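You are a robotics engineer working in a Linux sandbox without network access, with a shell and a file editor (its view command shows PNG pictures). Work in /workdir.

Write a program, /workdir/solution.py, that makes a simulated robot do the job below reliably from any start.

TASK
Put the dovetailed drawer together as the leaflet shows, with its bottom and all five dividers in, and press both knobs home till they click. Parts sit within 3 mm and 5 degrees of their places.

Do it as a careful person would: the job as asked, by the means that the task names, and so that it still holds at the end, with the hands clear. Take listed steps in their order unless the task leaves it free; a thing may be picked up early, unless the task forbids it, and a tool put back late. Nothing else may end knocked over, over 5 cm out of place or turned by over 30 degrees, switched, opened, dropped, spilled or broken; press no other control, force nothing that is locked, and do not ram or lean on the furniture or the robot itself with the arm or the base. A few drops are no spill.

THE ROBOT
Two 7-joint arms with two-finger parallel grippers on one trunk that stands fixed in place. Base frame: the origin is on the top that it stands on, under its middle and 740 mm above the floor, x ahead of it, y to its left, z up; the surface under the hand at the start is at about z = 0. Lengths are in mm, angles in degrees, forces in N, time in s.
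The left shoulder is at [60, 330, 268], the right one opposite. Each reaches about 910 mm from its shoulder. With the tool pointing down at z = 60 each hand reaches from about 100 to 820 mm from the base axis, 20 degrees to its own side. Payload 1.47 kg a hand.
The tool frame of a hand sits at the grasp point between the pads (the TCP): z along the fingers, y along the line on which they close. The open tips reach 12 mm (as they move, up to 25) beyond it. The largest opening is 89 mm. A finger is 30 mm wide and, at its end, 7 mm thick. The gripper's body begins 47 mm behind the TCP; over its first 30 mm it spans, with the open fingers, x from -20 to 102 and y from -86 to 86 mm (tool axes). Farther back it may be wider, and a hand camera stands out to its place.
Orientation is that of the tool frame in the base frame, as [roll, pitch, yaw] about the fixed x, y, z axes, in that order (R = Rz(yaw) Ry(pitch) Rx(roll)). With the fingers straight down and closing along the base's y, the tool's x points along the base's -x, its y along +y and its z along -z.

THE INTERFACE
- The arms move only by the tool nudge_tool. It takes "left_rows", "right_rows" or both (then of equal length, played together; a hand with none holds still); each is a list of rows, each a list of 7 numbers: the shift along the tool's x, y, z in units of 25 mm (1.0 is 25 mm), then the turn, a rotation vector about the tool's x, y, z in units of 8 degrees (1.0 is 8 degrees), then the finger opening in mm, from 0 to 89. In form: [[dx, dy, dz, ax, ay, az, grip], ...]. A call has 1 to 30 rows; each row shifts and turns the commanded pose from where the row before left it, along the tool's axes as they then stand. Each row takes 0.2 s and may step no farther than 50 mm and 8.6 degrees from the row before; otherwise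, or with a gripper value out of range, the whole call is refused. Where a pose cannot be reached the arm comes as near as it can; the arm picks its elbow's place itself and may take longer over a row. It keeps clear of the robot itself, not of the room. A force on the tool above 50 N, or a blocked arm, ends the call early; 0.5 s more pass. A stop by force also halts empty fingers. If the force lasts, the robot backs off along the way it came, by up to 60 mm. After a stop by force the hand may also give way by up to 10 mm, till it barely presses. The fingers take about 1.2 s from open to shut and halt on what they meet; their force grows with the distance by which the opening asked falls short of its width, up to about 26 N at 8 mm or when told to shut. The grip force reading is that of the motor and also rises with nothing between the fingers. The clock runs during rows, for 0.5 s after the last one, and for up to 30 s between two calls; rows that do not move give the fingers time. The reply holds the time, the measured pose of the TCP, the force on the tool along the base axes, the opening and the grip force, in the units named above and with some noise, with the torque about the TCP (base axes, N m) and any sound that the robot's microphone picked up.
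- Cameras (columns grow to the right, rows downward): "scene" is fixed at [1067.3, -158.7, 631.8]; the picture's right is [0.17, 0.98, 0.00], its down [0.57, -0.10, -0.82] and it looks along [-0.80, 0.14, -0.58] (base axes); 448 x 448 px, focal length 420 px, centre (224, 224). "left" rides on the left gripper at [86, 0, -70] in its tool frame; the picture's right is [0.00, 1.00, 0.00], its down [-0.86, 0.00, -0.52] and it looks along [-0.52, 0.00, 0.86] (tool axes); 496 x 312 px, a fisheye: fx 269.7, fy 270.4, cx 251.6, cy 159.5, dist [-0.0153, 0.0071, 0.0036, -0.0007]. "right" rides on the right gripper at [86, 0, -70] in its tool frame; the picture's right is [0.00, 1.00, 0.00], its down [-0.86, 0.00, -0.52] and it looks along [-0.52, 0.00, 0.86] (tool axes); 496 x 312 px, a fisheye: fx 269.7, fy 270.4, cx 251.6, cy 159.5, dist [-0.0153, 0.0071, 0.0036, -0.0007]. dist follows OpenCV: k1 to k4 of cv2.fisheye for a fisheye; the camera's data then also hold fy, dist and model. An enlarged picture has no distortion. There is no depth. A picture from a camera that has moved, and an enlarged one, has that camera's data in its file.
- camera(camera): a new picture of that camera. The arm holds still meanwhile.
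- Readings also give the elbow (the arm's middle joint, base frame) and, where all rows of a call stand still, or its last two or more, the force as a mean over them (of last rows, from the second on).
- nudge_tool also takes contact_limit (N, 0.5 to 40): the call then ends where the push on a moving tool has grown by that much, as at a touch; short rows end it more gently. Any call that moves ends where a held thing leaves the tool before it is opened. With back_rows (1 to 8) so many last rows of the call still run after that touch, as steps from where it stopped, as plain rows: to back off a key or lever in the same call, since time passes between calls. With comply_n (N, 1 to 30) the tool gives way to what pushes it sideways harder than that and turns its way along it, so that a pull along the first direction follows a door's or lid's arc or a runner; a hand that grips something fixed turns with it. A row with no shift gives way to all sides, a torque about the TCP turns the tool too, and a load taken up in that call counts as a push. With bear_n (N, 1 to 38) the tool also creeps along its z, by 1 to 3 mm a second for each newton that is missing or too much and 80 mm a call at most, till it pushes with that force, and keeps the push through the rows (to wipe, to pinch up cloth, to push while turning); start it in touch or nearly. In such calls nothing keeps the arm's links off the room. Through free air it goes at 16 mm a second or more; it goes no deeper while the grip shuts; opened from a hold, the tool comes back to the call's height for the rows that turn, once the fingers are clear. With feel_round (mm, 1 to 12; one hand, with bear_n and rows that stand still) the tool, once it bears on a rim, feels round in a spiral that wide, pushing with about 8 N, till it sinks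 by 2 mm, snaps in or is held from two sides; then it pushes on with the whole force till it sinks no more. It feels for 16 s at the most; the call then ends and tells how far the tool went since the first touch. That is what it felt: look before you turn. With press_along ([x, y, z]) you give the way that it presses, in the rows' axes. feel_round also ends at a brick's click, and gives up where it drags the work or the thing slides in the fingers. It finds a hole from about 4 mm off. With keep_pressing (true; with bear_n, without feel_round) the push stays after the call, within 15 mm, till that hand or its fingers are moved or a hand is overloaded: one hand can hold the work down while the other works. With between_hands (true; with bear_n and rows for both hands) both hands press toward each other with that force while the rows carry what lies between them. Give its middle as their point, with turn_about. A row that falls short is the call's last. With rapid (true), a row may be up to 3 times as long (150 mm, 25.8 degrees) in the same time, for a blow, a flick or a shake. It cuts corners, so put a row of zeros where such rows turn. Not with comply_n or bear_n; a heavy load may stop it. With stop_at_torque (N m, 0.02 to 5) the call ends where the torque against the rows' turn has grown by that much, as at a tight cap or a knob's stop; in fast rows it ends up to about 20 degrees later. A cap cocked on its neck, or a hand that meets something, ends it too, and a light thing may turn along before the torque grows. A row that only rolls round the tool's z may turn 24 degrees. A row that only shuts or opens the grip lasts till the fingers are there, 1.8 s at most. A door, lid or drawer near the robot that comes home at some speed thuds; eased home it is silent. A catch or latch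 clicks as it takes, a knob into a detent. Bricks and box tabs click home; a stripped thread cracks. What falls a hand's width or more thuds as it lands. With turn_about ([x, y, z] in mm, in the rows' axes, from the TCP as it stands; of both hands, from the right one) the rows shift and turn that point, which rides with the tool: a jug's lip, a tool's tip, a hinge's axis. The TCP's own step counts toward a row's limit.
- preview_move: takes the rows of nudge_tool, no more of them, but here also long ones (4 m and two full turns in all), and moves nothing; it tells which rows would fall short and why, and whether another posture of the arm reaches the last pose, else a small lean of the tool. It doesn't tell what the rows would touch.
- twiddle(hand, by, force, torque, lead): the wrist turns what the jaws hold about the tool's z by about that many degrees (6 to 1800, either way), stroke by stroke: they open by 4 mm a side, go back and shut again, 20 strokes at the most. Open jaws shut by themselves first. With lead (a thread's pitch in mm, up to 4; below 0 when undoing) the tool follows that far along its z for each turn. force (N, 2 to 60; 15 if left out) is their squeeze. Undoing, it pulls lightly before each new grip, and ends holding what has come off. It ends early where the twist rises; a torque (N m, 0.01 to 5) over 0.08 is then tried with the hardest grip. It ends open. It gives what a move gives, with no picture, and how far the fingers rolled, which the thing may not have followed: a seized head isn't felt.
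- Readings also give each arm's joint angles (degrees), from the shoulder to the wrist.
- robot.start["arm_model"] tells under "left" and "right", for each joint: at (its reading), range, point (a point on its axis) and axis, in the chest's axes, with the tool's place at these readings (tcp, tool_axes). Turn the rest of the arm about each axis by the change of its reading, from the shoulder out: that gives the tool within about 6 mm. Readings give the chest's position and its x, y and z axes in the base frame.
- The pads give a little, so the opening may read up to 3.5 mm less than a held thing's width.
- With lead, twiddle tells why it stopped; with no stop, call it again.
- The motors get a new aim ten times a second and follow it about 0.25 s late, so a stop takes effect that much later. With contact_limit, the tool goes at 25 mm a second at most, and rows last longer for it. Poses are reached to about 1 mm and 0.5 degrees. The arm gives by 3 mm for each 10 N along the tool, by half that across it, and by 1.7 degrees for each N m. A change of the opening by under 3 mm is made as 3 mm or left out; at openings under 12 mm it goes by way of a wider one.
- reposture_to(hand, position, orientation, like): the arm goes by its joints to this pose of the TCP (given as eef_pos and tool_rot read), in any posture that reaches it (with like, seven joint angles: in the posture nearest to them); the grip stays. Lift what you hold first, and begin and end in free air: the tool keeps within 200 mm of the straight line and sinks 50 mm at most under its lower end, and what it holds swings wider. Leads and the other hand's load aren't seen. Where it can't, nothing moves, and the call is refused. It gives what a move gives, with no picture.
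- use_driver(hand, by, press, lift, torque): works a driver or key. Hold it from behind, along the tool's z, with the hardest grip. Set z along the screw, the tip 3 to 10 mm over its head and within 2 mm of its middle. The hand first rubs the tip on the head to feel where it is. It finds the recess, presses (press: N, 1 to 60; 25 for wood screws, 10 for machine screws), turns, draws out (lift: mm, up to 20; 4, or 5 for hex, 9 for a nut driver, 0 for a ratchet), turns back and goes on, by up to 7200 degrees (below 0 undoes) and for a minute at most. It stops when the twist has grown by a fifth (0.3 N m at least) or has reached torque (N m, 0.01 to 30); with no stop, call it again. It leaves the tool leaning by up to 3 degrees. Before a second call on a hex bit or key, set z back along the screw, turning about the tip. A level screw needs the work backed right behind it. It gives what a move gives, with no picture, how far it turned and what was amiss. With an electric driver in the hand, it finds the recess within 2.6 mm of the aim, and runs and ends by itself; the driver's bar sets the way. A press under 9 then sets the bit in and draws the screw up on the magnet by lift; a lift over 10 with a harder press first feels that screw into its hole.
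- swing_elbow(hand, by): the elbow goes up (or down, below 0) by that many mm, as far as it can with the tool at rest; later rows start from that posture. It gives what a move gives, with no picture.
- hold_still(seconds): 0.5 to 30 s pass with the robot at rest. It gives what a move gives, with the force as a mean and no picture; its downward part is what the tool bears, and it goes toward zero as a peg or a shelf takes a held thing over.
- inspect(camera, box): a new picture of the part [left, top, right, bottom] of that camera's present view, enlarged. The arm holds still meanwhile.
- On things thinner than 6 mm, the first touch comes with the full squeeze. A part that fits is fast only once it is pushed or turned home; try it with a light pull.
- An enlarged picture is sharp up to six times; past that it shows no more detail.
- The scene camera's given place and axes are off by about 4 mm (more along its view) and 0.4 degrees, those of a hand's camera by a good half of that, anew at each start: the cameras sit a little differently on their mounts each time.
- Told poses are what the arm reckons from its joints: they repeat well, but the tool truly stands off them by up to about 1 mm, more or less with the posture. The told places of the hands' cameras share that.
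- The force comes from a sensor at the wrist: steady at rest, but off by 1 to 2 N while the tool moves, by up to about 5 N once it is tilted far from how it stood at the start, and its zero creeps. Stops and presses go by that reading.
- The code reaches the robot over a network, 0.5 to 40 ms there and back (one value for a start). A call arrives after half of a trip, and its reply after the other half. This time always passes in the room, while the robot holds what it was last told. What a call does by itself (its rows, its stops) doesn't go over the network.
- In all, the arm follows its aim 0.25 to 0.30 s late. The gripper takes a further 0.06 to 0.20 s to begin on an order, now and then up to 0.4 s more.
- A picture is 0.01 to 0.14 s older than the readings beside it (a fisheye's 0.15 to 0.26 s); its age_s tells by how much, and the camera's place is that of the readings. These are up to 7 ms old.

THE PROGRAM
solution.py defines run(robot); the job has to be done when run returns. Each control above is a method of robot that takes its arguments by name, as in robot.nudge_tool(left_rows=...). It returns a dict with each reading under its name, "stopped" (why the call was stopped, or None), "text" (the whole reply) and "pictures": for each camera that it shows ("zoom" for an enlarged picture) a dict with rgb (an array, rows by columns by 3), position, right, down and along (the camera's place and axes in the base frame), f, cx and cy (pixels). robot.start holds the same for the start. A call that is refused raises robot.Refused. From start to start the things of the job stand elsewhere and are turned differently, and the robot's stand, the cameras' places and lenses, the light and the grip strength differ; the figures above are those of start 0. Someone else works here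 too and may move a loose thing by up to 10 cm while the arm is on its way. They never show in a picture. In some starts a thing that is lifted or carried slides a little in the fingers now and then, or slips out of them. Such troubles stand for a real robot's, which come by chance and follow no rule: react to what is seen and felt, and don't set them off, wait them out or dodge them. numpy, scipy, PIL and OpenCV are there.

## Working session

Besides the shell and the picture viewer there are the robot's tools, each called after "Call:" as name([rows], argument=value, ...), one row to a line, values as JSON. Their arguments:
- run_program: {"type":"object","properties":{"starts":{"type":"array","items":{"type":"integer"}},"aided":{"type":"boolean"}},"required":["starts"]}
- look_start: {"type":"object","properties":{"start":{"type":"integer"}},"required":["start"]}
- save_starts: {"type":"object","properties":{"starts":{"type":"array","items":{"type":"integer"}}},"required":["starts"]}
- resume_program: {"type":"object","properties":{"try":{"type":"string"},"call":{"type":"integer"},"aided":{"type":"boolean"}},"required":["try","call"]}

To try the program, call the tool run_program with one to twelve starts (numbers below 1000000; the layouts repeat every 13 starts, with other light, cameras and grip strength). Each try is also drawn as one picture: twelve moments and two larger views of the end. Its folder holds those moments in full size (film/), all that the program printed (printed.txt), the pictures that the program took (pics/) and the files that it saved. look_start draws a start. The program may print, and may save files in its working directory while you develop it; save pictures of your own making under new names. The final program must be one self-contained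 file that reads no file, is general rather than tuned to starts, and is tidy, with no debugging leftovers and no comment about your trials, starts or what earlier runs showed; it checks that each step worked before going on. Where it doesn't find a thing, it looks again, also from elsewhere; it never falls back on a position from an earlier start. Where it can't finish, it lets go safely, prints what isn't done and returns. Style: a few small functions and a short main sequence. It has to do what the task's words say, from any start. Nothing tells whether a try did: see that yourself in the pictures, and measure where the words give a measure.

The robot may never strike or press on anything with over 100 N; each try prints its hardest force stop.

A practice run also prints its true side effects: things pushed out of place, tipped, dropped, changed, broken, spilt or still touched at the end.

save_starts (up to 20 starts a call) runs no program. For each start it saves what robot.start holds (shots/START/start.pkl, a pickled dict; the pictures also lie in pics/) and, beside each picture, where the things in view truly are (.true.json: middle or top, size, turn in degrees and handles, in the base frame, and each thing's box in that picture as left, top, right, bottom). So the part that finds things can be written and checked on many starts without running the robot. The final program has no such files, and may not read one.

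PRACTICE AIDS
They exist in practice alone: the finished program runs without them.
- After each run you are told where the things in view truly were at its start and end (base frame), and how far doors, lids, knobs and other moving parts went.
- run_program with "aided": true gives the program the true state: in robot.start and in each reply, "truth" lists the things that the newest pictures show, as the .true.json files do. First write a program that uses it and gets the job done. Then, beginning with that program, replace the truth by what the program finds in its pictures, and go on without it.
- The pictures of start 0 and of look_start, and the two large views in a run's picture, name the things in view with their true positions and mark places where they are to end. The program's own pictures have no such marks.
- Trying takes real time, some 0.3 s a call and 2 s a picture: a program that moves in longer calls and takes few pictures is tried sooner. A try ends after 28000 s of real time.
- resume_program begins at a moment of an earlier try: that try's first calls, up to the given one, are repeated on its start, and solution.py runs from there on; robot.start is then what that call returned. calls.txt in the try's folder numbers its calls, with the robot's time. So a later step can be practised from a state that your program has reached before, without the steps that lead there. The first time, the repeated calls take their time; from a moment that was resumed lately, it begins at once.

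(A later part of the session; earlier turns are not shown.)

```bash
cd /workdir; cat src/l_steps.py; cat build.py; cat dev/trace.py dev/drop.py
```

```text
# ---------------------------------------------------------------- the steps of the leaflet

def fetch(cell, kit, part):
    """Get the part into a hand that can bring it to its seat."""
    def plan():
        bodies = [b for b in cell.bodies if b is not part]
        picks = [(0, arm, inv(part.local)) for arm in cell.arms if arm.held is part] or ways_to_pick(cell, part, bodies)
        return best_way(cell, kit, kit.drawer.world(), part, bodies, picks)

    if part.world()[0, 3] < -2000 or kit.drawer.local is LOST:
        raise Trouble(f"the {'drawer' if kit.drawer.local is LOST else part.name} is not to be seen")
    way = plan()
    if way.cost > 20 and part in kit.knobs and part.parent is None:
        relay(cell, kit, part)
        way = plan()
    if way.arm is None:
        raise Trouble(f"no arm can bring the {part.name} to its place")
    if not way.picker.held:
        pick(way.picker, part, way.hold)
    if way.picker is not way.arm:
        hand_over(way.picker, way.grasp)
    return way


def free_places(cell, kit, part, arm):
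    """Places on the table with room for the part, handy for this arm, and the bodies that are in the way there."""
    site = Body("site", boxes=[((-116, -75, 0), (116, 150, 62))], local=kit.drawer.world())
    others = [p for p in cell.parts if p is not part] + [site]
    spots = cell.ground.SPOTS[::4, ::4].reshape(-1, 3)
    lack = np.maximum(part.size[0] / 2 + 30 - cell.ground.at(free_room(cell, others), spots), 0)
    order = np.argsort(10 * lack + norm(spots - (380, 0.4 * arm.chain.point[0, 1], 0), axis=1))
    places = [pose(*spot, rz=yaw_of(site.local) + 90 + yaw) for spot in spots[order[:8]] for yaw in (0, 60, -60)]
    return places, others + [cell.stand, cell.top]


def relay(cell, kit, knob):
    """Lay a knob at a free spot from which it can be taken to its hole."""
    upright = grasps(knob)[0]
    user = best_way(cell, kit, kit.drawer.world(), knob, [cell.stand, cell.top], [(0, arm, upright) for arm in cell.arms]).arm
    places, bodies = free_places(cell, kit, knob, user or cell.arms[0])
    picks, best = ways_to_pick(cell, knob, bodies[:-3] + bodies[-2:])[:3], (HOPELESS, None, None, None)
    for goal in (place @ Knob.LYING for place in places):
        cost = lambda arm, hold: arm.plan([goal @ hold, backed_off(goal @ hold)], 50, bodies=bodies, other_q=ASIDE)[0]
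        if user and picks and best[0] > 5 + picks[0][0] and (later := cost(user, upright)) < 10:
            best = min([best] + [(later + now + cost(arm, hold), arm, hold, goal) for now, arm, hold in picks], key=lambda b: b[0])
    _, arm, hold, goal = best
    if arm is None:
        raise Trouble("a knob lies where no arm can take it")
    pick(arm, knob, hold)
    put_down(arm, goal @ hold @ knob.local)


def set_aside(cell, kit, arm):
    """Put the held part down at a free spot."""
    part = arm.held
    places, bodies = free_places(cell, kit, part, arm)
    level = raised(DOWN, -apply(DOWN @ part.local, part.corners())[:, 2].min())
    T = min((place @ level for place in places), key=lambda T: arm.plan([T, raised(T, 130)], arm.opening + 12, bodies=bodies)[0])
    put_down(arm, T @ part.local)


def stand_front(cell, kit, front):
    if front.local is not LOST and front.parent is None:
        kit.drawer.local = choose_site(cell, kit)
        for knob in kit.knobs:
            if (abs(apply(inv(kit.drawer.local), knob.world()[:3, 3])[:2] - (0, 45)) < (145, 135)).all():
                relay(cell, kit, knob)
    put_down(fetch(cell, kit, front).arm, kit.drawer.world() @ front.seat)
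    kit.drawer.local = front.world() @ inv(front.seat)
    front.attach(kit.drawer)


def approach(cell, kit, part):
    """Fetch a part and line it up with its seat, while the other hand's camera looks on. Returns its line of insertion."""
    way, site = fetch(cell, kit, part), kit.drawer.world()
    cell.go(way.arm, way_in(site, part, way.seat, inv(part.local)), part.size[1] + 6)
    sight(way.arm, kit, 6)
    line = Insertion(way.arm, kit, way.seat)
    T = line.place(0)
    if part in kit.knobs:
        cell.watch(way.arm, apply(T, (10, 0, 0)), (yaw_of(T) - 75, yaw_of(T) + 75))
    else:
        cell.watch(way.arm, T[:3, 3] * (1, 1, 0) + (0, 0, 65), (yaw_of(T) + 90, yaw_of(T) - 90))
    line.line_up()
    return line


def drop_in(cell, kit, part):
    line = approach(cell, kit, part)
    line.slide_home()
    line.make_sure()
    line.arm.move(raised(line.arm.aim, 70))


@contextmanager
def tipped_up(holder, kit, grasp):
    """Hold the drawer by its front with its rear raised, so that a hand can come level with the grooves."""
    sight(holder, kit, 5)
    site, offset = kit.drawer.world(), close_on(holder, kit.front, grasp)
    kit.drawer.attach(holder.hand)
    holder.watching, holder.held, holder.witness.local = True, kit.drawer, np.eye(4)
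    arc = [offset @ tilted(site, angle) @ kit.front.seat @ grasp for angle in range(0, TILT + 1, 2)]
    try:
        if not holder.move(*arc):
            raise Trouble("the drawer cannot be tipped")
        for side in kit.sides:
            side.local = side.local @ inv(side.pivot) @ pose(ry=2) @ side.pivot
        yield
    finally:
        holder.other.move(holder.other.aim @ pose(z=-15), raised(holder.other.aim @ pose(z=-15), 60))
        holder.move(*[T for T in arc[::-1] if gap(T, arc[0])[1] < gap(holder.aim, arc[0])[1] + 1])
        holder.watching, holder.held, kit.drawer.parent, kit.drawer.local = False, None, None, site
        for side in kit.sides:
            side.local = side.seat
        holder.move(grip=32, wait=1)
        holder.move(raised(holder.aim, 130))


def slide_in_bottom(cell, kit, bottom):
    way, site = fetch(cell, kit, bottom), kit.drawer.world()
    arm, holder = way.arm, way.arm.other
    cell.go(arm, way_in(site, bottom, way.seat, inv(bottom.local)), 12)
    holder.move(grip=36, wait=1)
    cell.go(holder, way.aid, 36, without=kit.front)
    with tipped_up(holder, kit, inv(site @ kit.front.seat) @ way.aid[1]):
        for search in (6, 3):
            sight(arm, kit, search, [(apply(side.world(), (76, 0, 25)), 80) for side in kit.sides])
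        line = Insertion(arm, kit, way.seat)
        line.line_up()
        line.slide_home()
        arm.move(arm.aim @ pose(z=-45), step=10)
    bottom.local = way.seat
    sight(holder, kit, 5)


def brace(arm, kit, knob):
    """Stand the shut fingers behind the back, in line with the knob."""
    site, T = kit.drawer.local, backing(knob.seat[0, 3])
    arm.move(grip=0, wait=1)
    arm.cell.go(arm, [site @ T, raised(site @ T, 130)], 0, without=kit.back)
    sight(arm, kit, 4)
    T, kit.drawer.local = kit.drawer.local @ T, site
    arm.move(raised(T, 60) @ pose(x=4))
    if not arm.move(T @ pose(x=4), step=4, contact_limit=6):
        raise Trouble("there is no room behind the drawer")
    arm.move(T)


def press(arm, kit, knob):
    """Press the knob that sits in its hole with the shut fingers, till it clicks."""
    site = kit.drawer.world()
    for force in (24, 32, 38, 38):
        arm.move(site @ pressing(knob, 14), step=4)
        if arm.clicked:
            break
        arm.move(grip=0, wait=1)
        if arm.move(site @ pressing(knob, -6 - 0.8 * force), step=1.5, contact_limit=force) and norm(arm.force) < 8:
            knob.attach(None)
            raise Trouble("a knob is not in its hole")
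        print("KNOB", force, arm.clicked, (inv(site @ pressing(knob, 0)) @ arm.hand.local)[:3, 3])
    knob.pressed = arm.clicked
    for hand, back, up in ((arm, 10, 110), (arm.other, 6, 130)):
        hand.move(hand.aim @ pose(back), raised(hand.aim @ pose(back), up))


def set_knob(cell, kit, knob):
    """Put the knob in its hole and press it home, against the other hand."""
    line = approach(cell, kit, knob)
    brace(line.arm.other, kit, knob)
    line.arm.clicked = False
    line.slide_home()
    press(line.arm, kit, knob)


def press_again(cell, kit, knob):
    """Press home a knob that has been left in its hole."""
    site, bodies = kit.drawer.world(), [b for b in cell.bodies if b is not knob]
    arm = best_way(cell, kit, site, knob, bodies, [(0, a, grasps(knob)[0]) for a in cell.arms]).arm or cell.arms[0]
    brace(arm.other, kit, knob)
    cell.go(arm, [site @ pressing(knob, 0), site @ pressing(knob, 14), raised(site @ pressing(knob, 14), 110)], 0, alone=False)
    sight(arm, kit, 5)
    arm.move(kit.drawer.world() @ pressing(knob, 14))
    arm.clicked = False
    press(arm, kit, knob)


# ---------------------------------------------------------------- the job

def leaflet(kit):
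    """The steps in their order, each with its part."""
    return ([(stand_front, kit.front)] + [(drop_in, side) for side in kit.sides] + [(slide_in_bottom, kit.bottom)]
            + [(drop_in, part) for part in [kit.back] + kit.dividers] + [(set_knob, knob) for knob in kit.knobs])


def assemble(cell, kit):
    """Do the steps that are still to be done."""
    for step, part in leaflet(kit):
        if part.parent is not kit.drawer:
            step(cell, kit, part)
        elif part in kit.knobs and not part.pressed:
            press_again(cell, kit, part)


def stand_clear(cell):
    """Draw both hands back from the work, and rest the arms."""
    for arm in sorted(cell.arms, key=lambda arm: arm.held is not None):
        if not arm.held and arm.grip < arm.opening - 3:
            arm.move(grip=min(arm.opening + 12, 89), wait=1)
        if arm.aim[2, 3] < 170 or arm.aim[2, 2] > -0.5:
            arm.move(arm.aim @ pose(z=-100), step=15)
    for arm in sorted(cell.arms, key=lambda arm: -arm.aim[2, 3]):
        cell.rest(arm)


def prepare(cell, kit, setbacks):
    """Make ready for another go: a held part gets a few tries, else everything is looked for afresh."""
    if setbacks:
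        stand_clear(cell)
    for arm in cell.arms:
        if arm.held and arm.held is not kit.bottom and setbacks[-3:] == [arm.held] * 3:
            set_aside(cell, kit, arm)
    if not any(arm.held for arm in cell.arms):
        take_stock(cell, kit)


def finish(cell, kit):
    """Put down what is still held, take the hands clear and say what is not done."""
    for _ in range(3):
        try:
            stand_clear(cell)
            for arm in (arm for arm in cell.arms if arm.held):
                set_aside(cell, kit, arm)
                cell.rest(arm)
            break
        except (Trouble, cell.robot.Refused) as trouble:
            print(f"Setback: {trouble}.")
    missing = [p.name for _, p in leaflet(kit) if p.parent is not kit.drawer or p in kit.knobs and not p.pressed]
    print(f"Not done: {', '.join(missing)}." if missing else "The drawer is together, and both knobs are home.")


def run(robot):
    cell, kit, setbacks = Cell(robot), Kit(), []
    while len(setbacks) < 10:
        try:
            prepare(cell, kit, setbacks)
            assemble(cell, kit)
            break
        except (Trouble, robot.Refused) as trouble:
            print(f"Setback: {trouble}.")
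            setbacks.append(cell.arms[0].held or cell.arms[1].held)
    finish(cell, kit)


"""build.py [harness | run:call]: concatenates src/*.py (and dev harnesses) into solution.py"""
import glob,sys
s=''.join(open(f).read() for f in sorted(glob.glob('/workdir/src/[a-z]_*.py')))
for h in sys.argv[1:]: s+='\n'+(f'RESUME={h.split(":")[0]!r},{h.split(":")[1]}' if ':' in h else open(f'/workdir/dev/{h}.py').read())
open('/workdir/solution.py','w').write(s.rstrip()+'\n')
# ---- development tracing
import glob, pickle, time, traceback, builtins
np.set_printoptions(precision=1, suppress=True, linewidth=200)
def six(T): return np.r_[T[:3,3],angles_of(T)]
class Spy:
    def __init__(s,robot,n=0): s.r=robot; s.n=n; s.start=robot.start; s.Refused=robot.Refused; s.seen=[]; s.last=s.start; s.t=0
    def __getattr__(s,tool):
        def f(**a):
            s.n+=1
            try: r=getattr(s.r,tool)(**a)
            except s.Refused as e: s.n-=1; log('REFUSED',tool,e,np.array(a.get('like',0)),np.array(s.last[a.get('hand','left')+'_joint angles']),a.get('hand'),np.array(s.last[('right' if a.get('hand')=='left' else 'left')+'_joint angles'])); raise
            s.t=r.get('time',s.t); s.last=r if 'time' in r else s.last
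            for k,p in (r.get('pictures') or {}).items(): p['file']=f'{s.n:03d}_{k}'
            if r.get('truth') and tool=='camera': s.seen=r['truth']
            if tool in('nudge_tool','reposture_to'):
                h=a.get('hand') or ('left' if 'left_rows' in a else 'right')
                extra={k:v for k,v in r.items() if 'sound' in k or 'heard' in k}
                rows=a.get(h+'_rows',[])
                log(f"   {tool[:5]} {h[0]} n{len(rows)} lim{a.get('contact_limit')} pos {np.array(r[h+'_eef_pos'])} rot {np.array(r[h+'_tool_rot'])} F {np.array(r[h+'_ft_force'])} M {r[h+'_ft_torque']} o {r[h+'_opening']} q {np.array(r[h+'_joint angles']).round().astype(int)}",r['stopped'] or '',extra or '',[l for l in r['text'].split('\n') if not l.startswith(('time','left_','right_','stops so far','chest','left joints','right joints'))] or '')
            return r
        return f
LOG=open('log.txt','w'); FITS=[]; DEV={}
def log(*a): builtins.print(DEV['spy'].n,f"{DEV['spy'].t:.0f}s",*a,file=LOG,flush=True)
def say(*a): log(*a); builtins.print(*a)
def print(*a): (say if str(a[0]).startswith(('Setback','Not done','The drawer')) else log)(*a,*([f"@{DEV['spy'].n}"] if str(a[0]).startswith('Setback') else []))
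def everything(): return DEV['kit'].parts+[DEV['kit'].drawer]+[x for a in DEV['cell'].arms for x in(a.hand,a.camera,a.witness)]
def snapshot():
    B=everything(); return [(b.local,None if b.parent is None else B.index(b.parent),b.pivot,b.boxes) for b in B]
TRUE={'front':'oak drawer front','left side':'left drawer side','right side':'right drawer side','back':'drawer back','bottom':'plywood drawer bottom','knob':'walnut knob'}
def versus(b):
    ts=[t for t in getattr(DEV['spy'],'seen',[]) if t['name']==TRUE.get(b.name,b.name)]
    if not ts: return ''
    W=b.world(); c=apply(W,(11,0,0) if b.name=='knob' else b.middle); t=min(ts,key=lambda t:norm(c-t['centre']))
    return f"err {W[:3,:3].T@(c-t['centre'])} yaw {(yaw_of(W)-t['yaw']+45)%90-45:.1f} tilt {t['tilt']}"
_fit=fit
def fit(views,bodies,free,search=0,shown=None):
    if not DEV.get('on'): return _fit(views,bodies,free,search,shown)
    B=everything(); before=snapshot(); old={b:b.local for b in free}; r=_fit(views,bodies,free,search,shown)
    FITS.append(dict(views=[({k:v for k,v in w.picture.items() if k!='rgb'},B.index(w.camera),{B.index(h):T for h,T in w.hands.items()}) for w in views],before=before,after=snapshot(),free={B.index(b):u for b,u in free.items()},search=search,n=DEV['spy'].n))
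    if len(free)==1 and tuple(list(free.values())[0])==(3,1,3,0.3,3,0.3): FITS.pop(); return r
    log(f'FIT#{len(FITS)-1}',len(views),'views;',*[f'{b.name}: moved {six(b.pivot@inv(old[b])@b.local@inv(b.pivot))};' for b in free])
    for b,v in r.items(): log(f'       {b.name} {share(v):.2f}',versus(b))
    return r
def traced(name):
    f=globals()[name]
    def g(*a,**k):
        tag=[x.name for x in a if isinstance(x,(Body,Arm))]
        if name in STEPS:
            DEV['on']=True; c=DEV['cell']
            pickle.dump(dict(n=DEV['spy'].n,bodies=snapshot(),arms=[(x.aim,x.grip,x.mount,x.home,x.camera.table_tones) for x in c.arms],q=[x.q for x in c.arms],pressed=[k.pressed for k in DEV['kit'].knobs]),open(f"state_{DEV['spy'].n}.pkl",'wb'))
            if not DEV.get('g'): DEV['g']=1; pickle.dump({k:v.astype(np.float32) if v.dtype==float else v for k,v in c.ground.__dict__.items()},open(f"ground_{DEV['spy'].n}.pkl",'wb'))
        if name=='take_stock': DEV['on']=False; DEV['g']=0
        log('>>',name,*tag); r=f(*a,**k); log('<<',name,*tag,r if isinstance(r,(bool,np.bool_)) else ''); return r
    globals()[name]=g
STEPS=[n for n in('stand_front','drop_in','slide_in_bottom','set_knob','press_again') if n in globals()]
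for _n in STEPS+[n for n in('take_stock','choose_site','pick','put_down','hand_over','meeting','relay','set_aside','stand_clear','finish') if n in globals()]: traced(_n)
_plan,_route=Arm.plan,Arm.route
def route(s,goal,attempt=0):
    t=time.process_time(); r=_route(s,goal,attempt)
    if r is None or len(r)>2: log('ROUTE',s.name,attempt,None if r is None else len(r),s.q.round(),goal.round(),f'{time.process_time()-t:.1f}s',*([s.clashes(np.linspace(s.q,goal,9),s.opening,s.held,margin=30).round().astype(int).tolist()] if r is None else []))
    return r
Arm.route=route
_go=Cell.go
def go(s,arm,poses,opening,**k):
    try: return _go(s,arm,poses,opening,**k)
    except Trouble:
        B=[b for b in s.bodies if b is not k.get('without')]
        for oq in (ASIDE,None):
            cost,path=arm.plan(poses,opening,bodies=B,other_q=oq); log('GOFAIL',oq,cost,*([] if path is None else [arm.clashes(path,opening,bodies=B,other_q=oq).max(1),path[-1],six(poses[0])]))
        raise
Cell.go=go
_prep=prepare
def prepare(c,k,s):
    if len(s)>DEV.get('max',3): raise SystemError('too many setbacks')
    return _prep(c,k,s)
_Cell,_Kit,_run=Cell,Kit,run
def Cell(r): DEV['cell']=_Cell(r); return DEV['cell']
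def Kit(): DEV['kit']=_Kit(); return DEV['kit']
def resumed(robot):
    cell,kit=Cell(robot),Kit(); cell.parts=kit.parts; D=f'/workdir/runs/{RESUME[0]}'
    S=pickle.load(open(f'{D}/state_{RESUME[1]}.pkl','rb')); B=everything()
    for b,(T,p,pv,bx) in zip(B,S['bodies']): b.local,b.parent,b.pivot=T,None if p is None else B[p],pv
    for a,s in zip(cell.arms,S['arms']): a.aim,a.grip,a.mount,a.home,a.camera.table_tones=s
    cell.ground.__dict__.update({k:v.astype(float) if v.dtype==np.float32 else v for k,v in pickle.load(open(max([f for f in glob.glob(D+'/ground_*.pkl') if int(f.split('_')[-1][:-4])<=RESUME[1]] or [D+'/ground.pkl'],key=lambda f:(len(f),f)),'rb')).items()})
    for k,p in zip(kit.knobs,S.get('pressed',(0,0))): k.pressed=p
    for b in B:
        if b.local[0,3]<-2900: b.local=LOST
    cell.call('hold_still',seconds=0.5); cell.choose_homes()
    _p=prepare; globals().update(Cell=lambda r:cell,Kit=lambda:kit,prepare=lambda c,k,s:s and _p(c,k,s)); _run(robot)
def run(robot):
    DEV['spy']=Spy(robot)
    if 'RESUME' in globals(): DEV['spy'].start=DEV['spy'].last=pickle.load(open(f'/workdir/runs/{RESUME[0]}/start.pkl','rb')); DEV['spy'].n=RESUME[1]
    pickle.dump(DEV['spy'].start,open('start.pkl','wb'))
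    try: (resumed if 'RESUME' in globals() else _run)(DEV['spy'])
    except Exception as e: say('ENDED',DEV['spy'].n,repr(e)); log(traceback.format_exc())
    c=DEV['cell']; pickle.dump(FITS,open('fits.pkl','wb'))
    pickle.dump([({k:v for k,v in w.picture.items() if k!='rgb'},w.camera.parent.name,{b.name:T for b,T in w.hands.items()},np.packbits(w.own)) for w in c.views],open('views.pkl','wb'))
    builtins.print('calls',DEV['spy'].n,'t',DEV['spy'].t)
# ---- practice: drop one part per start, at a chosen phase of its carry
_pick2,_take_posture=pick,Arm.take_posture
def drop_now(arm):
    p=arm.held; say('DROP',p.name,DEV['spy'].n,apply(p.world(),p.middle))
    arm.cell.call('nudge_tool',**{arm.name+'_rows':[[0,0,0,0,0,0,arm.opening+7]]*2}); DEV['drop']=None
    arm.cell.call('nudge_tool',**{arm.name+'_rows':[[0,0,0,0,0,0,arm.opening]]*2})
    arm.move(grip=0,wait=3)
    arm.check_hold()
def pick(arm,part,hold):
    _pick2(arm,part,hold)
    if 'drop' not in DEV: DEV['drop']=DROPS[DEV['layout']]
    if DEV['drop'] and part is DEV['kit'].parts[DEV['drop'][0]] and DEV['drop'][1]==0: drop_now(arm)
def take_posture(s,q):
    d=DEV.get('drop')
    if d and s.held is DEV['kit'].parts[d[0]]:
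        a=s.held.__dict__.setdefault('origin',s.aim[:2,3].copy()); b=apply(DEV['kit'].drawer.world(),(0,60,0))[:2]
        for u in np.linspace(0,1,11):
            qq=s.q+u*(q-s.q); P=s.chain.links(qq[None])[0,7,:2,3]
            if norm(P-b)<max((1-d[1])*norm(a-b),50):
                if u>0: _take_posture(s,qq)
                drop_now(s)
    return _take_posture(s,q)
Arm.take_posture=take_posture
_ts=take_stock
def take_stock(c,k):
    _ts(c,k)
    if 'layout' not in DEV:
        F=apply(k.front.world(),k.front.middle)[:2]
        DEV['layout']=int(np.argmin(norm(np.array(FRONTS)-F,axis=1)))
    else:
        say('STOCK',DEV['spy'].n,[p.name for p in k.parts if p.world()[0,3]<-2000])
FRONTS=[(326,-101),(238,-87),(200,-56),(205,-61),(147,-53),(204,-128),(230,-92),(150,-67),(292,240),(179,-53),(236,-123),(208,-66),(142,-50)]
# index in kit.parts: 5 bottom, 6-7 long, 8-10 short
DROPS=[(6,0.5),(5,0),(5,0.5),(6,0),(6,0),(7,1),(8,0),(9,0.5),(8,1),(7,0),(10,0),(6,1),(5,1)]
DEV['max']=2
_leaflet=leaflet
def leaflet(kit):
    L=_leaflet(kit)
    if 'layout' not in DEV: return L
    i=[p for _,p in L].index(kit.parts[DROPS[DEV['layout']][0]])
    return L[:i+1]
```

```bash
cd /workdir; cat dev/co.py | head -30; python3 dev/co.py 039_start100 039_start102; grep -n -E "Setback|>> |DROP" runs/039_start100/log.txt | cut -c1-120 | head -60
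```

```text
"""co.py run...: each lead-in in one line; with -v from to: the steps"""
import sys,re,numpy as np
np.set_printoptions(precision=1,suppress=True,linewidth=200)
if sys.argv[1]=='-v':
    for l in open(f'/workdir/runs/{sys.argv[2]}/log.txt'):
        m=re.match(r'(\d+) \d+s CORNER \[(.*?)\] \[(.*?)\]',l)
        if m and int(sys.argv[3])<=int(m[1])<=int(sys.argv[4]): print(m[1],*m[2].split(),'|',*m[3].split())
    sys.exit()
for run in sys.argv[1:]:
    out=[]; cur=None
    for l in open(f'/workdir/runs/{run}/log.txt'):
        m=re.match(r'(\d+) \d+s (.*)',l)
        if not m: continue
        n,t=int(m[1]),m[2]
        if t.startswith(('>> drop_in','>> slide_in')): name=t.split(' ',2)[2][:4]; out.append('|')
        if t.startswith('CORNER'):
            s=np.array(re.findall(r'\[(.*?)\]',t)[0].split(),float)
            if cur is None or n>cur[2]+1: cur=[name,n,n,s]; out.append(cur)
            cur[2],cur[3]=n,s
        if t.startswith('LEFT') and cur: out.append('L'+t.split('[')[1].split()[0]); 
    print(run,' '.join(o if isinstance(o,str) else f'{o[0]}@{o[1]}+{o[2]-o[1]+1}({o[3][0]:.1f},{o[3][1]:.1f},{o[3][4]:.1f})' for o in out))
039_start100 | | | bott@383+60(-2.8,0.6,-3.0) | bott@505+81(-2.1,0.6,-3.0) | bott@654+44(-0.8,1.3,1.5) L-1.5 | L47.2 L-1.2 | long@852+78(-0.4,1.3,4.7) L-0.5 |
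039_start102 | | | bott@362+80(-3.7,0.6,-3.0) | bott@498+58(-0.8,1.3,2.2) L4.1 | L-0.4 | |
1:0 0s >> take_stock
80:124 215s >> stand_front front
81:124 215s >> choose_site
83:124 215s >> pick left front
102:144 240s >> put_down left
115:156 253s >> drop_in left side
116:156 253s >> pick left left side
169:221 321s >> drop_in right side
170:221 321s >> pick left right side
229:289 390s >> slide_in_bottom bottom
230:289 390s >> pick left bottom
434:447 537s Setback: the bottom does not go in. @447
435:447 537s >> stand_clear
443:452 549s >> slide_in_bottom bottom
664:590 718s Setback: the bottom does not go in. @590
665:590 718s >> stand_clear
678:599 730s >> slide_in_bottom bottom
835:716 878s >> drop_in back
836:716 878s >> pick right back
922:796 962s >> drop_in long divider
923:796 962s >> pick left long divider
1158:950 1147s >> drop_in long divider
1159:950 1147s >> pick left long divider
1175:968 1166s DROP long divider 968 [355.8 201.4 161.3]
1179:971 1170s Setback: the long divider has slipped out of the left hand. @971
```

```bash
cd /workdir; python3 dev/co.py -v 039_start100 383 445; echo; python3 dev/co.py -v 039_start100 654 700
```

```text
383 2.7 0.6 0. 2.7 0.6 0. | 0. -0.3 0.2 0. -0.4 0.2
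384 2.7 0.6 -1. 2.7 0.6 0. | 0. -0. 0.2 0. -0. 0.1
385 2.7 0.6 -2. 2.7 0.6 0. | -0.2 -0.1 -0.5 -0.2 -0. 1.
386 2.7 0.6 -3. 2.7 0.6 0. | -0.1 -0.2 -0.2 -0.1 -0.3 0.7
387 2.7 0.6 -4. 2.7 0.6 0. | -0.1 -0.1 -0.1 -0.1 -0.1 0.5
388 2.7 0.6 -5. 2.7 0.6 0. | -0.1 -0.1 -0.1 -0.1 -0.1 0.7
389 2.7 0.6 -6. 2.7 0.6 0. | -0.2 -0.2 -0.4 -0.2 -0.2 1.1
390 2.7 0.6 -7. 2.7 0.6 0. | -0.2 -0.1 -0.4 -0.2 -0.1 1.
391 2.7 0.6 -8. 2.7 0.6 0. | -0.1 -0.2 -0.2 -0.1 -0.2 0.7
392 2.7 0.6 -9. 2.7 0.6 0. | -0.1 -0.1 -0.1 -0.1 -0.1 0.7
393 2.7 0.6 -10. 2.7 0.6 0. | -0.1 -0.2 -0.1 -0.1 -0.2 0.6
394 2.7 0.6 -11. 2.7 0.6 0. | -0.2 -0. -0.3 -0.2 -0. 0.8
395 2.7 0.6 -12. 2.7 0.6 0. | -0.2 -0.1 -0.4 -0.2 0. 0.9
396 2.7 0.6 -13. 2.7 0.6 0. | -0.1 -0.1 -0.1 -0.1 -0. 0.4
397 2.7 0.6 -14. 2.7 0.6 0. | -0.3 -0.1 -0.7 -0.3 -0.1 1.1
398 2.7 0.6 -15. 2.7 0.6 0. | -0.2 -0.1 -0.6 -0.2 -0.1 0.9
399 2.7 0.6 -16. 2.7 0.6 0. | -0.2 -0.1 -0.3 -0.2 -0.1 0.9
400 2. 0.6 -16. 2. 0.6 0. | -0.2 -0.2 -0.6 -0.2 -0.1 0.8
401 1.2 0.6 -16. 1.2 0.6 0. | -0.1 -0.1 -0.3 -0.1 -0.2 0.7
402 0.4 0.6 -16. 0.4 0.6 0. | -0.1 -0.2 -0.2 -0.1 -0.3 0.7
403 -0.3 0.6 -16. -0.3 0.6 0. | -0.1 -0.1 -0.1 -0.1 -0. 0.6
404 -1.1 0.6 -16. -1.1 0.6 0. | -0.2 -0.1 -0.4 -0.2 -0.1 0.8
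405 -1.8 0.6 -16. -1.8 0.6 0. | -0.2 -0.1 -0.3 -0.2 -0.1 0.8
406 -1.8 0.6 -16. -1.8 0.6 0. | -0.1 -0.1 0. -0.1 -0.1 0.5
407 -1.8 0.6 -16. -1.8 0.6 -1. | -0.2 -0.1 -0.6 -0.2 -0. 0.9
408 -1.8 0.6 -16. -1.8 0.6 -2. | -0.1 -0. -0.2 -0.1 -0. 0.6
409 -1.8 0.6 -16. -1.8 0.6 -3. | -0.2 -0.1 -0.5 -0.2 -0.1 0.8
410 -1.8 0.6 -16. -1.8 0.6 -4. | -0.2 -0.1 -0.4 -0.2 -0.1 0.9
411 -1.8 0.6 -16. -1.8 0.6 -5. | -0.3 -0.1 -0.5 -0.3 -0.1 1.1
412 -1.8 0.6 -16. -1.8 0.6 -6. | -0.1 -0.1 -0.3 -0.1 -0.1 0.6
413 -1.8 0.6 -16. -1.8 0.6 -7. | -0.1 -0.1 -0.2 -0.1 -0. 0.9
414 -1.8 0.6 -16. -1.8 0.6 -8. | -0.2 -0.1 -0.5 -0.2 -0.1 1.
415 -1.8 0.6 -16. -1.8 0.6 -9. | -0.1 -0.1 -0.1 -0.1 -0.1 0.6
416 -1.8 0.6 -16. -1.8 0.6 -10. | -0.2 -0.1 -0.4 -0.2 -0. 0.7
417 -1.8 0.6 -16. -1.8 0.6 -11. | -0.2 0. -0.2 -0.2 0.1 0.7
418 -1.8 0.6 -16. -1.8 0.6 -12. | -0.1 -0.2 -0.2 -0.1 -0.2 0.7
419 -1.8 0.6 -16. -1.8 0.6 -13. | -0.2 -0. -0.2 -0.2 0. 0.7
420 -1.8 0.6 -16. -1.8 0.6 -14. | -0.2 -0. -0.3 -0.2 0. 0.8
421 -1.8 0.6 -16. -1.8 0.6 -15. | 0.3 -0.5 7. 0.3 -0.4 6.6
422 -1.8 0.6 -16. -1.8 0.6 -12.5 | 0.3 -0.5 5.3 0.3 -0.3 4.
423 -1.8 0.6 -16. -1.8 1.9 -12.5 | 0.2 -0.5 4.6 0.2 -0.2 4.3
424 -1.8 0.6 -16. -1.8 1.9 -10. | -0. -0.3 3.5 -0. -0.1 4.8
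425 -1.8 0.6 -16. -1.8 -0.7 -10. | 0. -0.6 3.4 0. 0.1 4.3
426 -1.8 0.6 -16. -1.8 -0.7 -7.5 | 0.2 -0.5 3.7 0.2 0.2 4.1
427 -2.8 0.6 -16. -2.8 1.2 -7.5 | 0.1 -0.4 3.5 0.1 0.2 4.1
428 -2.8 0.6 -16. -2.8 1.2 -5. | 0.2 -0.4 3.7 0.2 0.1 3.9
429 -2.8 0.6 -16. -2.8 0. -5. | 0.3 -0.5 4.2 0.3 0.2 2.9
430 -2.8 0.6 -16. -2.8 0. -2.5 | 0.2 -0.1 0.8 0.2 -0.1 2.9
431 -2.8 0.6 -16. -2.8 3. -2.5 | 0.3 -0.2 1. 0.3 -0.3 2.6
432 -2.8 0.6 -16. -2.8 3. 0. | 0.2 -0.3 0.6 0.2 -0.2 3.1
433 -2.8 0.6 -16. -2.8 -1.8 0. | 0.1 -0.1 0.6 0.1 0.1 3.2
434 -2.8 0.6 -16. -2.8 -1.8 2.5 | 0.2 -0.1 0.7 0.2 -0.1 2.9
435 -3.8 0.6 -16. -3.8 2.1 2.5 | 0.3 -0.2 0.7 0.3 -0.2 2.8
436 -3.8 0.6 -16. -3.8 2.1 5. | 0.2 -0.2 0.8 0.2 -0.2 3.
437 -3.8 0.6 -16. -3.8 0.6 5. | 0.2 -0.2 0.7 0.2 -0.1 2.9
438 -3.8 0.6 -16. -3.8 0.6 7.5 | 0.2 -0.1 0.9 0.2 -0.1 2.9
439 -2.8 0.6 -16. -2.8 4.2 7.5 | 0.2 -0.2 0.8 0.2 -0.1 2.9
440 -2.8 0.6 -16. -2.8 4.2 10. | 0.3 -0.2 0.9 0.3 -0.1 2.8
441 -2.8 0.6 -16. -2.8 -3. 10. | 0.3 -0.2 1. 0.3 -0.2 2.8
442 -2.8 0.6 -16. -2.8 -3. 12.5 | 0.3 -0.2 0.9 0.3 -0.2 2.7

654 3.5 0.6 0. 3.5 0.6 0. | -0.2 0.2 -0.6 -0.2 0.3 0.3
655 3.5 0.6 -1. 3.5 0.6 0. | -0.1 0.1 -0.2 -0.1 0.1 0.2
656 3.5 0.6 -2. 3.5 0.6 0. | 0. 0.3 0.2 0. 0.4 0.
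657 3.5 0.6 -3. 3.5 0.6 0. | -0.1 0.1 -0.2 -0.1 0.2 0.2
658 3.5 0.6 -4. 3.5 0.6 0. | -0.2 0. -0.3 -0.2 0.1 0.6
659 3.5 0.6 -5. 3.5 0.6 0. | 0.1 0.1 0.4 0.1 -0. -0.
660 3.5 0.6 -6. 3.5 0.6 0. | -0. 0.4 0.2 -0. 0.4 0.3
661 3.5 0.6 -7. 3.5 0.6 0. | -0. 0.2 0. -0. 0.1 -0.1
662 3.5 0.6 -8. 3.5 0.6 0. | -0.1 0. -0.3 -0.1 -0. 0.2
663 3.5 0.6 -9. 3.5 0.6 0. | 0. 0.4 0.4 0. 0. -0.2
664 3.5 0.6 -10. 3.5 0.6 0. | -0.1 0.4 -0. -0.1 -0. 0.4
665 3.5 0.6 -11. 3.5 0.6 0. | 0.1 0.4 0.2 0.1 -0. -0.2
666 3.5 0.6 -12. 3.5 0.6 0. | -0.1 0.4 0. -0.1 0.2 0.2
667 3.5 0.6 -13. 3.5 0.6 0. | -0.1 0.5 -0.2 -0.1 0. 0.3
668 3.5 0.6 -14. 3.5 0.6 0. | 0. 0.5 0.5 0. 0.1 -0.3
669 3.5 0.6 -15. 3.5 0.6 0. | 0.2 0.4 1. 0.2 0. -0.8
670 3.5 0.6 -16. 3.5 0.6 0. | -0.1 0.3 0.1 -0.1 -0.2 0.1
671 2.5 0.6 -16. 2.5 0.6 0. | 0.2 0.4 0.7 0.2 -0.1 -0.6
672 1.5 0.6 -16. 1.5 0.6 0. | 0.1 0.5 0.4 0.1 0.1 -0.1
673 0.4 0.6 -16. 0.4 0.6 0. | 0. 0.4 0.1 0. -0.1 -0.
674 -0.6 0.6 -16. -0.6 0.6 0. | -0.1 0.4 0. -0.1 -0.1 0.2
675 -1.6 0.6 -16. -1.6 0.6 0. | -0. 0.3 0. -0. -0.2 0.3
676 -2.6 0.6 -16. -2.6 0.6 0. | 0.1 0.5 0.3 0.1 -0.1 -0.1
677 -2.6 0.6 -16. -2.6 0.6 0. | 0. 0.7 0.2 0. -0. 0.1
678 -2.6 0.6 -16. -2.6 0.6 -1. | -0.1 0.6 -0.2 -0.1 -0. 0.5
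679 -2.6 0.6 -16. -2.6 0.6 -2. | 0. 0.6 0.3 0. -0. 0.1
680 -2.6 0.6 -16. -2.6 0.6 -3. | -0.1 0.5 -0. -0.1 -0.1 0.
681 -2.6 0.6 -16. -2.6 0.6 -4. | -0.2 0.5 -0.5 -0.2 0. 0.6
682 -2.6 0.6 -16. -2.6 0.6 -5. | -0. 0.6 -0.1 -0. 0.1 -0.1
683 -2.6 0.6 -16. -2.6 0.6 -6. | -0. 0.4 -0.3 -0. 0.2 0.5
684 -2.6 0.6 -16. -2.6 0.6 -7. | -0.1 0.6 0.1 -0.1 0.4 0.3
685 -2.6 0.6 -16. -2.6 0.6 -8. | 0.1 0.5 0.2 0.1 0.5 0.1
686 -2.6 0.6 -16. -2.6 0.6 -9. | -0. 0.5 -0.2 -0. 0.3 0.2
687 -2.6 0.6 -16. -2.6 0.6 -10. | -0.2 0.8 -0.2 -0.2 0.4 0.6
688 -2.6 0.6 -16. -2.6 0.6 -11. | -0. 0.4 -0.2 -0. 0.2 0.5
689 -2.6 0.6 -16. -2.6 0.6 -12. | 0.1 0.5 0.5 0.1 0.2 -0.3
690 -2.6 0.6 -16. -2.6 0.6 -13. | 0.1 0.3 0.2 0.1 0.3 0.1
691 -2.6 0.6 -16. -2.6 0.6 -14. | -0. 0.5 -0.1 -0. 0.4 0.2
692 -2.6 0.6 -16. -2.6 0.6 -15. | -0. 0.7 -0.3 -0. 0.6 0.3
693 -2.6 0.6 -16. -2.6 0.6 -16. | -0.1 0.4 0.1 -0.1 0.5 0.3
694 -1.9 0.8 -16. -1.9 0.8 -16. | -0. 0.4 0.3 -0. 0.6 0.1
695 -1.3 0.9 -16. -1.3 1. -16. | -0.1 0.4 -0.3 -0.1 0.6 -0.2
696 -1. 1.1 -16. -1. 1.2 -16. | -0.1 0.5 -0.2 -0.1 0.6 -0.1
697 -0.8 1.3 -16. -0.8 1.5 -16. | -0.1 0.4 -0.1 -0.1 0.6 0.2
```

```bash
cd /workdir; python3 dev/fl.py 039_start100 340 385 | cut -c1-260; python3 dev/co.py runs/038_* 2>/dev/null; python3 dev/co.py $(cd runs; ls -d 038_* 039_*) | cut -c1-110
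```

```text
347 F23/6v fro .98[0.8 1.1 -0.2]0.5/129 ls .88[0.9 -1.2 0.3]0.3/38 rs .88[2 -0.7 1.5]-0.3/38 bot .84[0.7 -0.8 -1.1]-0.1/38
361 F24/6v fro .99[0.5 1.1 0.1]0.5/129 ls .86[0.9 -0.9 0.4]0.3/38 rs .88[2.1 -0.4 1.7]-0.3/38 bot .84[1.1 -1 -1.1]-0.6/38
375 F25/6v fro .99[0.4 0.9 -0.3]0.5/129 ls .87[0.7 -0.8 -0.1]0.4/38 rs .89[1.2 -0.1 2.1]-0.3/38 bot .85[0.5 -1 -1.9]-0.7/38
038_start82 | | | | bott@543+44(-0.6,0.4,1.1) L5.6 | L0.3 | long@725+32(-0.2,-0.1,-0.1) L-0.2 | long@826+32(-0
038_start83 | | | bott@615+44(-0.4,1.4,1.5) L2.5 | L-0.5 | long@799+30(-0.3,0.1,0.4) L-0. | long@901+32(-0.4,0
038_start84 | | | bott@384+44(-0.4,1.3,1.1) L3.7 | L-0.1 | long@573+30(0.2,-0.0,0.1) L-0.1 | long@677+35(0.1,1
038_start85 | | | bott@388+44(-0.4,1.6,1.2) L3.1 | | | L-0.3 | long@1049+35(-0.2,1.1,0.7) L-0.1 | long@1157+32
038_start86 | | | bott@403+44(-0.5,0.7,1.0) L1.8 | L0.3 | | long@602+30(-0.0,0.3,0.3) L-0. | long@715+32(-0.3,
038_start87 | | | bott@381+44(-0.8,1.4,1.2) L5.6 | L-0.8 | long@565+30(0.3,0.3,0.2) L-0.5 | long@662+30(0.2,0.
038_start88 | | | bott@381+44(-0.6,1.2,1.3) L-0.1 | L0. | long@569+37(-0.9,1.2,1.0) L-0.1 | long@678+32(-0.3,0
038_start89 | | | bott@382+62(-0.3,1.0,-0.3) L1.9 | L-0.6 | long@584+31(-0.1,-0.2,-0.1) L-0.1 | long@689+32(-0
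038_start90 | | | bott@376+44(-0.8,0.8,1.1) L1.6 | L0.2 | long@558+37(-0.4,-0.2,0.6) L-0.5 | long@663+30(0.0,0
038_start91 | |
038_start92 | | | | bott@571+44(-0.6,1.2,1.5) L0.3 | L-0.7 | long@756+32(-0.2,-0.3,0.0) L-0.4 | long@858+42(-0
038_start93 | | | bott@391+44(-0.3,0.6,1.2) L2.1 | L0.2 | long@574+36(-0.2,-0.0,1.1) L-0.3 | long@680+36(0.1,0
039_start100 | | | bott@383+60(-2.8,0.6,-3.0) | bott@505+81(-2.1,0.6,-3.0) | bott@654+44(-0.8,1.3,1.5) L-1.5 |
039_start101 | | | bott@397+44(-0.6,1.2,1.1) L1.2 | L0.5 | long@583+29(0.1,-0.2,-0.2) L-0.1 | long@685+31(-0.4
039_start102 | | | bott@362+80(-3.7,0.6,-3.0) | bott@498+58(-0.8,1.3,2.2) L4.1 | L-0.4 | |
039_start103 | | | | |
039_start104 | | | bott@402+44(-0.5,1.1,0.4) L0.4 | L0.7 | | long@755+30(0.1,-0.2,-0.2) L0.2
039_start105 | | | | |
039_start106 | | | | |
039_start95 | | | bott@409+44(-0.7,1.2,1.1) L2.5 | L-1. | | long@719+32(-0.0,-0.1,-0.2) L-0.4
039_start96 | | | bott@398+49(-0.4,2.3,1.8) L4.3 | L-0.1 | long@581+31(-0.3,-0.1,0.2) L-0.1 | | |
039_start97 | | | bott@423+44(-0.4,1.1,1.2) L2.7 | L-0.5 | long@607+30(0.0,-0.2,-0.2) L0.4 | long@709+34(-0.1,
039_start98 | | | bott@400+44(-0.4,1.3,1.1) L2.8 | L-0.2 | long@585+30(-0.0,-0.0,0.1) L-0.1 | long@688+32(-0.2
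039_start99 | | | | bott@575+49(-0.5,1.1,2.2) L4.1 | | L48.7 L-0.1 | long@908+32(-0.2,-0.2,0.0) L0.3 | long@10
```

```bash
cd /workdir; grep -E "^(41[89]|42[0-4]|429|43[01]|44[2-9]) " runs/039_start100/log.txt | grep -v CORNER | cut -c1-330; cat runs/039_start100/printed.txt | tail; ls runs/039_start100 | head -30; ls runs/039_start100/film
```

```text
418 502s    nudge l n4 limNone pos [276.7  80.3 204.8] rot [127.7  -0.3  16.2] F [-1.8  0.8 -0.5] M [0.01, -0.17, 0.18] o 4.8 q [ 29 -54  13 177  81  36  -5]   ["left hand out of reach, approached as far as the arm can: row 1 (row 1: the arm would meet the robot's body; short by 17.0 mm and 1.0 degrees)"]
419 502s    nudge l n4 limNone pos [276.8  80.3 204.8] rot [127.7  -0.3  16.2] F [-1.9  1.  -0.8] M [-0.04, -0.18, 0.18] o 4.8 q [ 29 -54  13 177  81  36  -5]   ["left hand out of reach, approached as far as the arm can: row 1 (row 1: the arm would meet the robot's body; short by 18.0 mm and 1.0 degrees)"]
420 503s    nudge l n4 limNone pos [276.7  80.3 204.8] rot [127.7  -0.3  16.2] F [-1.9  1.  -0.8] M [-0.04, -0.19, 0.19] o 4.8 q [ 29 -54  13 177  81  36  -5]   ["left hand out of reach, approached as far as the arm can: row 1 (row 1: the arm would meet the robot's body; short by 18.0 mm and 1.0 degrees)"]
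421 504s    nudge l n4 limNone pos [275.7  73.4 192.4] rot [126.6  -0.1  16.2] F [-3.6 10.8  7.9] M [-0.19, -0.07, 0.02] o 4.8 q [ 33 -50  12 176  90  32 -13]   
422 506s    nudge l n4 limNone pos [274.   72.6 192. ] rot [126.8  -0.4  16.6] F [-2.8  7.4  5.2] M [-0.16, -0.05, 0.01] o 4.8 q [ 39 -49   8 177  88  27 -12]   
423 507s    nudge l n4 limNone pos [273.9  72.5 191.9] rot [126.8  -0.4  16.7] F [-2.9  7.1  4.9] M [-0.13, -0.08, 0.08] o 4.8 q [ 39 -49   8 177  88  26 -12]   
424 509s    nudge l n4 limNone pos [273.8  72.5 191.8] rot [126.9  -0.5  16.8] F [-3.2  6.7  4.3] M [-0.14, -0.17, 0.16] o 4.8 q [ 39 -49   8 177  89  26 -12]   
429 516s    nudge l n4 limNone pos [273.1  71.6 192.9] rot [127.   -1.3  16.3] F [-2.3  6.1  3.5] M [-0.16, -0.05, 0.08] o 4.8 q [ 39 -50   9 177  88  26 -12]   
430 517s    nudge l n4 limNone pos [272.9  71.5 192.2] rot [127.1  -1.7  16.7] F [-1.8  3.5  1.2] M [-0.04, -0.3, 0.32] o 4.8 q [ 40 -50  10 177  90  25 -12]   
431 518s    nudge l n4 limNone pos [272.7  71.6 192.1] rot [127.1  -1.7  16.7] F [-1.6  3.3  1.5] M [0.0, -0.27, 0.3] o 4.8 q [ 40 -50  10 177  90  25 -12]   
442 528s    nudge l n5 limNone pos [272.7  71.6 192.1] rot [127.1  -1.7  16.7] F [-1.7  3.4  1.5] M [0.0, -0.27, 0.31] o 4.8 q [ 40 -50  10 177  90  25 -12]   ["left hand out of reach, approached as far as the arm can: row 1 (row 1: the arm would meet the robot's body; short by 12.0 mm and 3.0 degrees)"]
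443 529s    nudge l n8 limNone pos [272.7  71.6 192.1] rot [127.1  -1.7  16.7] F [-1.9  3.7  1.3] M [-0.03, -0.3, 0.32] o 4.8 q [ 40 -50  10 177  90  25 -12]   ["left hand out of reach, approached as far as the arm can: row 1 (row 1: the arm would meet the robot's body; short by 4.0 mm and 0.0 degrees)"]
444 529s    nudge l n3 limNone pos [272.7  71.6 192.1] rot [127.1  -1.7  16.7] F [-1.9  3.6  1.5] M [-0.01, -0.29, 0.32] o 4.8 q [ 40 -50  10 177  90  25 -12]   ["left hand out of reach, approached as far as the arm can: row 1 (row 1: the arm would meet the robot's body; short by 15.0 mm and 0.0 degrees)"]
445 534s    nudge r n21 limNone pos [ 318.5 -152.9   56.6] rot [-179.7    0.2   15.7] F [-0.3 -2.9  1.2] M [0.16, 0.04, 0.28] o 18.0 q [  8 -10  28 160  11  30  11]   
446 536s    nudge r n1 limNone pos [ 318.1 -153.    56.5] rot [-179.4    0.1   15.6] F [-0.3 -0.2 -0.5] M [0.02, -0.04, -0.01] o 31.6 q [  8 -10  28 160  11  29  10]   
447 537s    nudge r n5 limNone pos [ 318.6 -152.1  185.9] rot [179.9   0.   15.1] F [-0.3  0.1 -0.1] M [-0.02, -0.05, -0.01] o 31.6 q [ 11 -30  22 150  13  59   8]   
447 537s Setback: the bottom does not go in. @447
447 537s >> stand_clear
448 540s    nudge l n5 limNone pos [392.2  70.  231.3] rot [127.2  -1.5  16.3] F [-1.7  1.1 -0.9] M [-0.07, -0.17, 0.16] o 4.8 q [ 30 -26  -3 155  78  34 -19]   
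448 540s ROUTE left 0 3 [ 30. -26.  -3. 155.  78.  34. -19.] [-70. -33.   0. 100.   0. 110.   0.] 1.6s
449 543s    repos l n0 limNone pos [391.  153.2 339.9] rot [154.1 -15.9 -13.1] F [-0.9  0.5 -1.3] M [-0.09, -0.17, 0.07] o 4.8 q [ 13 -34   1 137  29  64 -13]   
Setback: the bottom does not go in. @447
Setback: the bottom does not go in. @590
DROP long divider 968 [355.8 201.4 161.3]
Setback: the long divider has slipped out of the left hand. @971
ENDED 971 SystemError('too many setbacks')
calls 971 t 1169.7
calls.txt
film
film.png
fits.pkl
ground_124.pkl
log.txt
pics
printed.txt
solution.py
start.pkl
state_124.pkl
state_156.pkl
state_221.pkl
state_289.pkl
state_452.pkl
state_599.pkl
state_716.pkl
state_796.pkl
state_950.pkl
views.pkl
00_0s.png
01_36s.png
02_70s.png
03_125s.png
04_203s.png
05_289s.png
06_401s.png
07_549s.png
08_753s.png
09_880s.png
10_1028s.png
11_1170s.png
```

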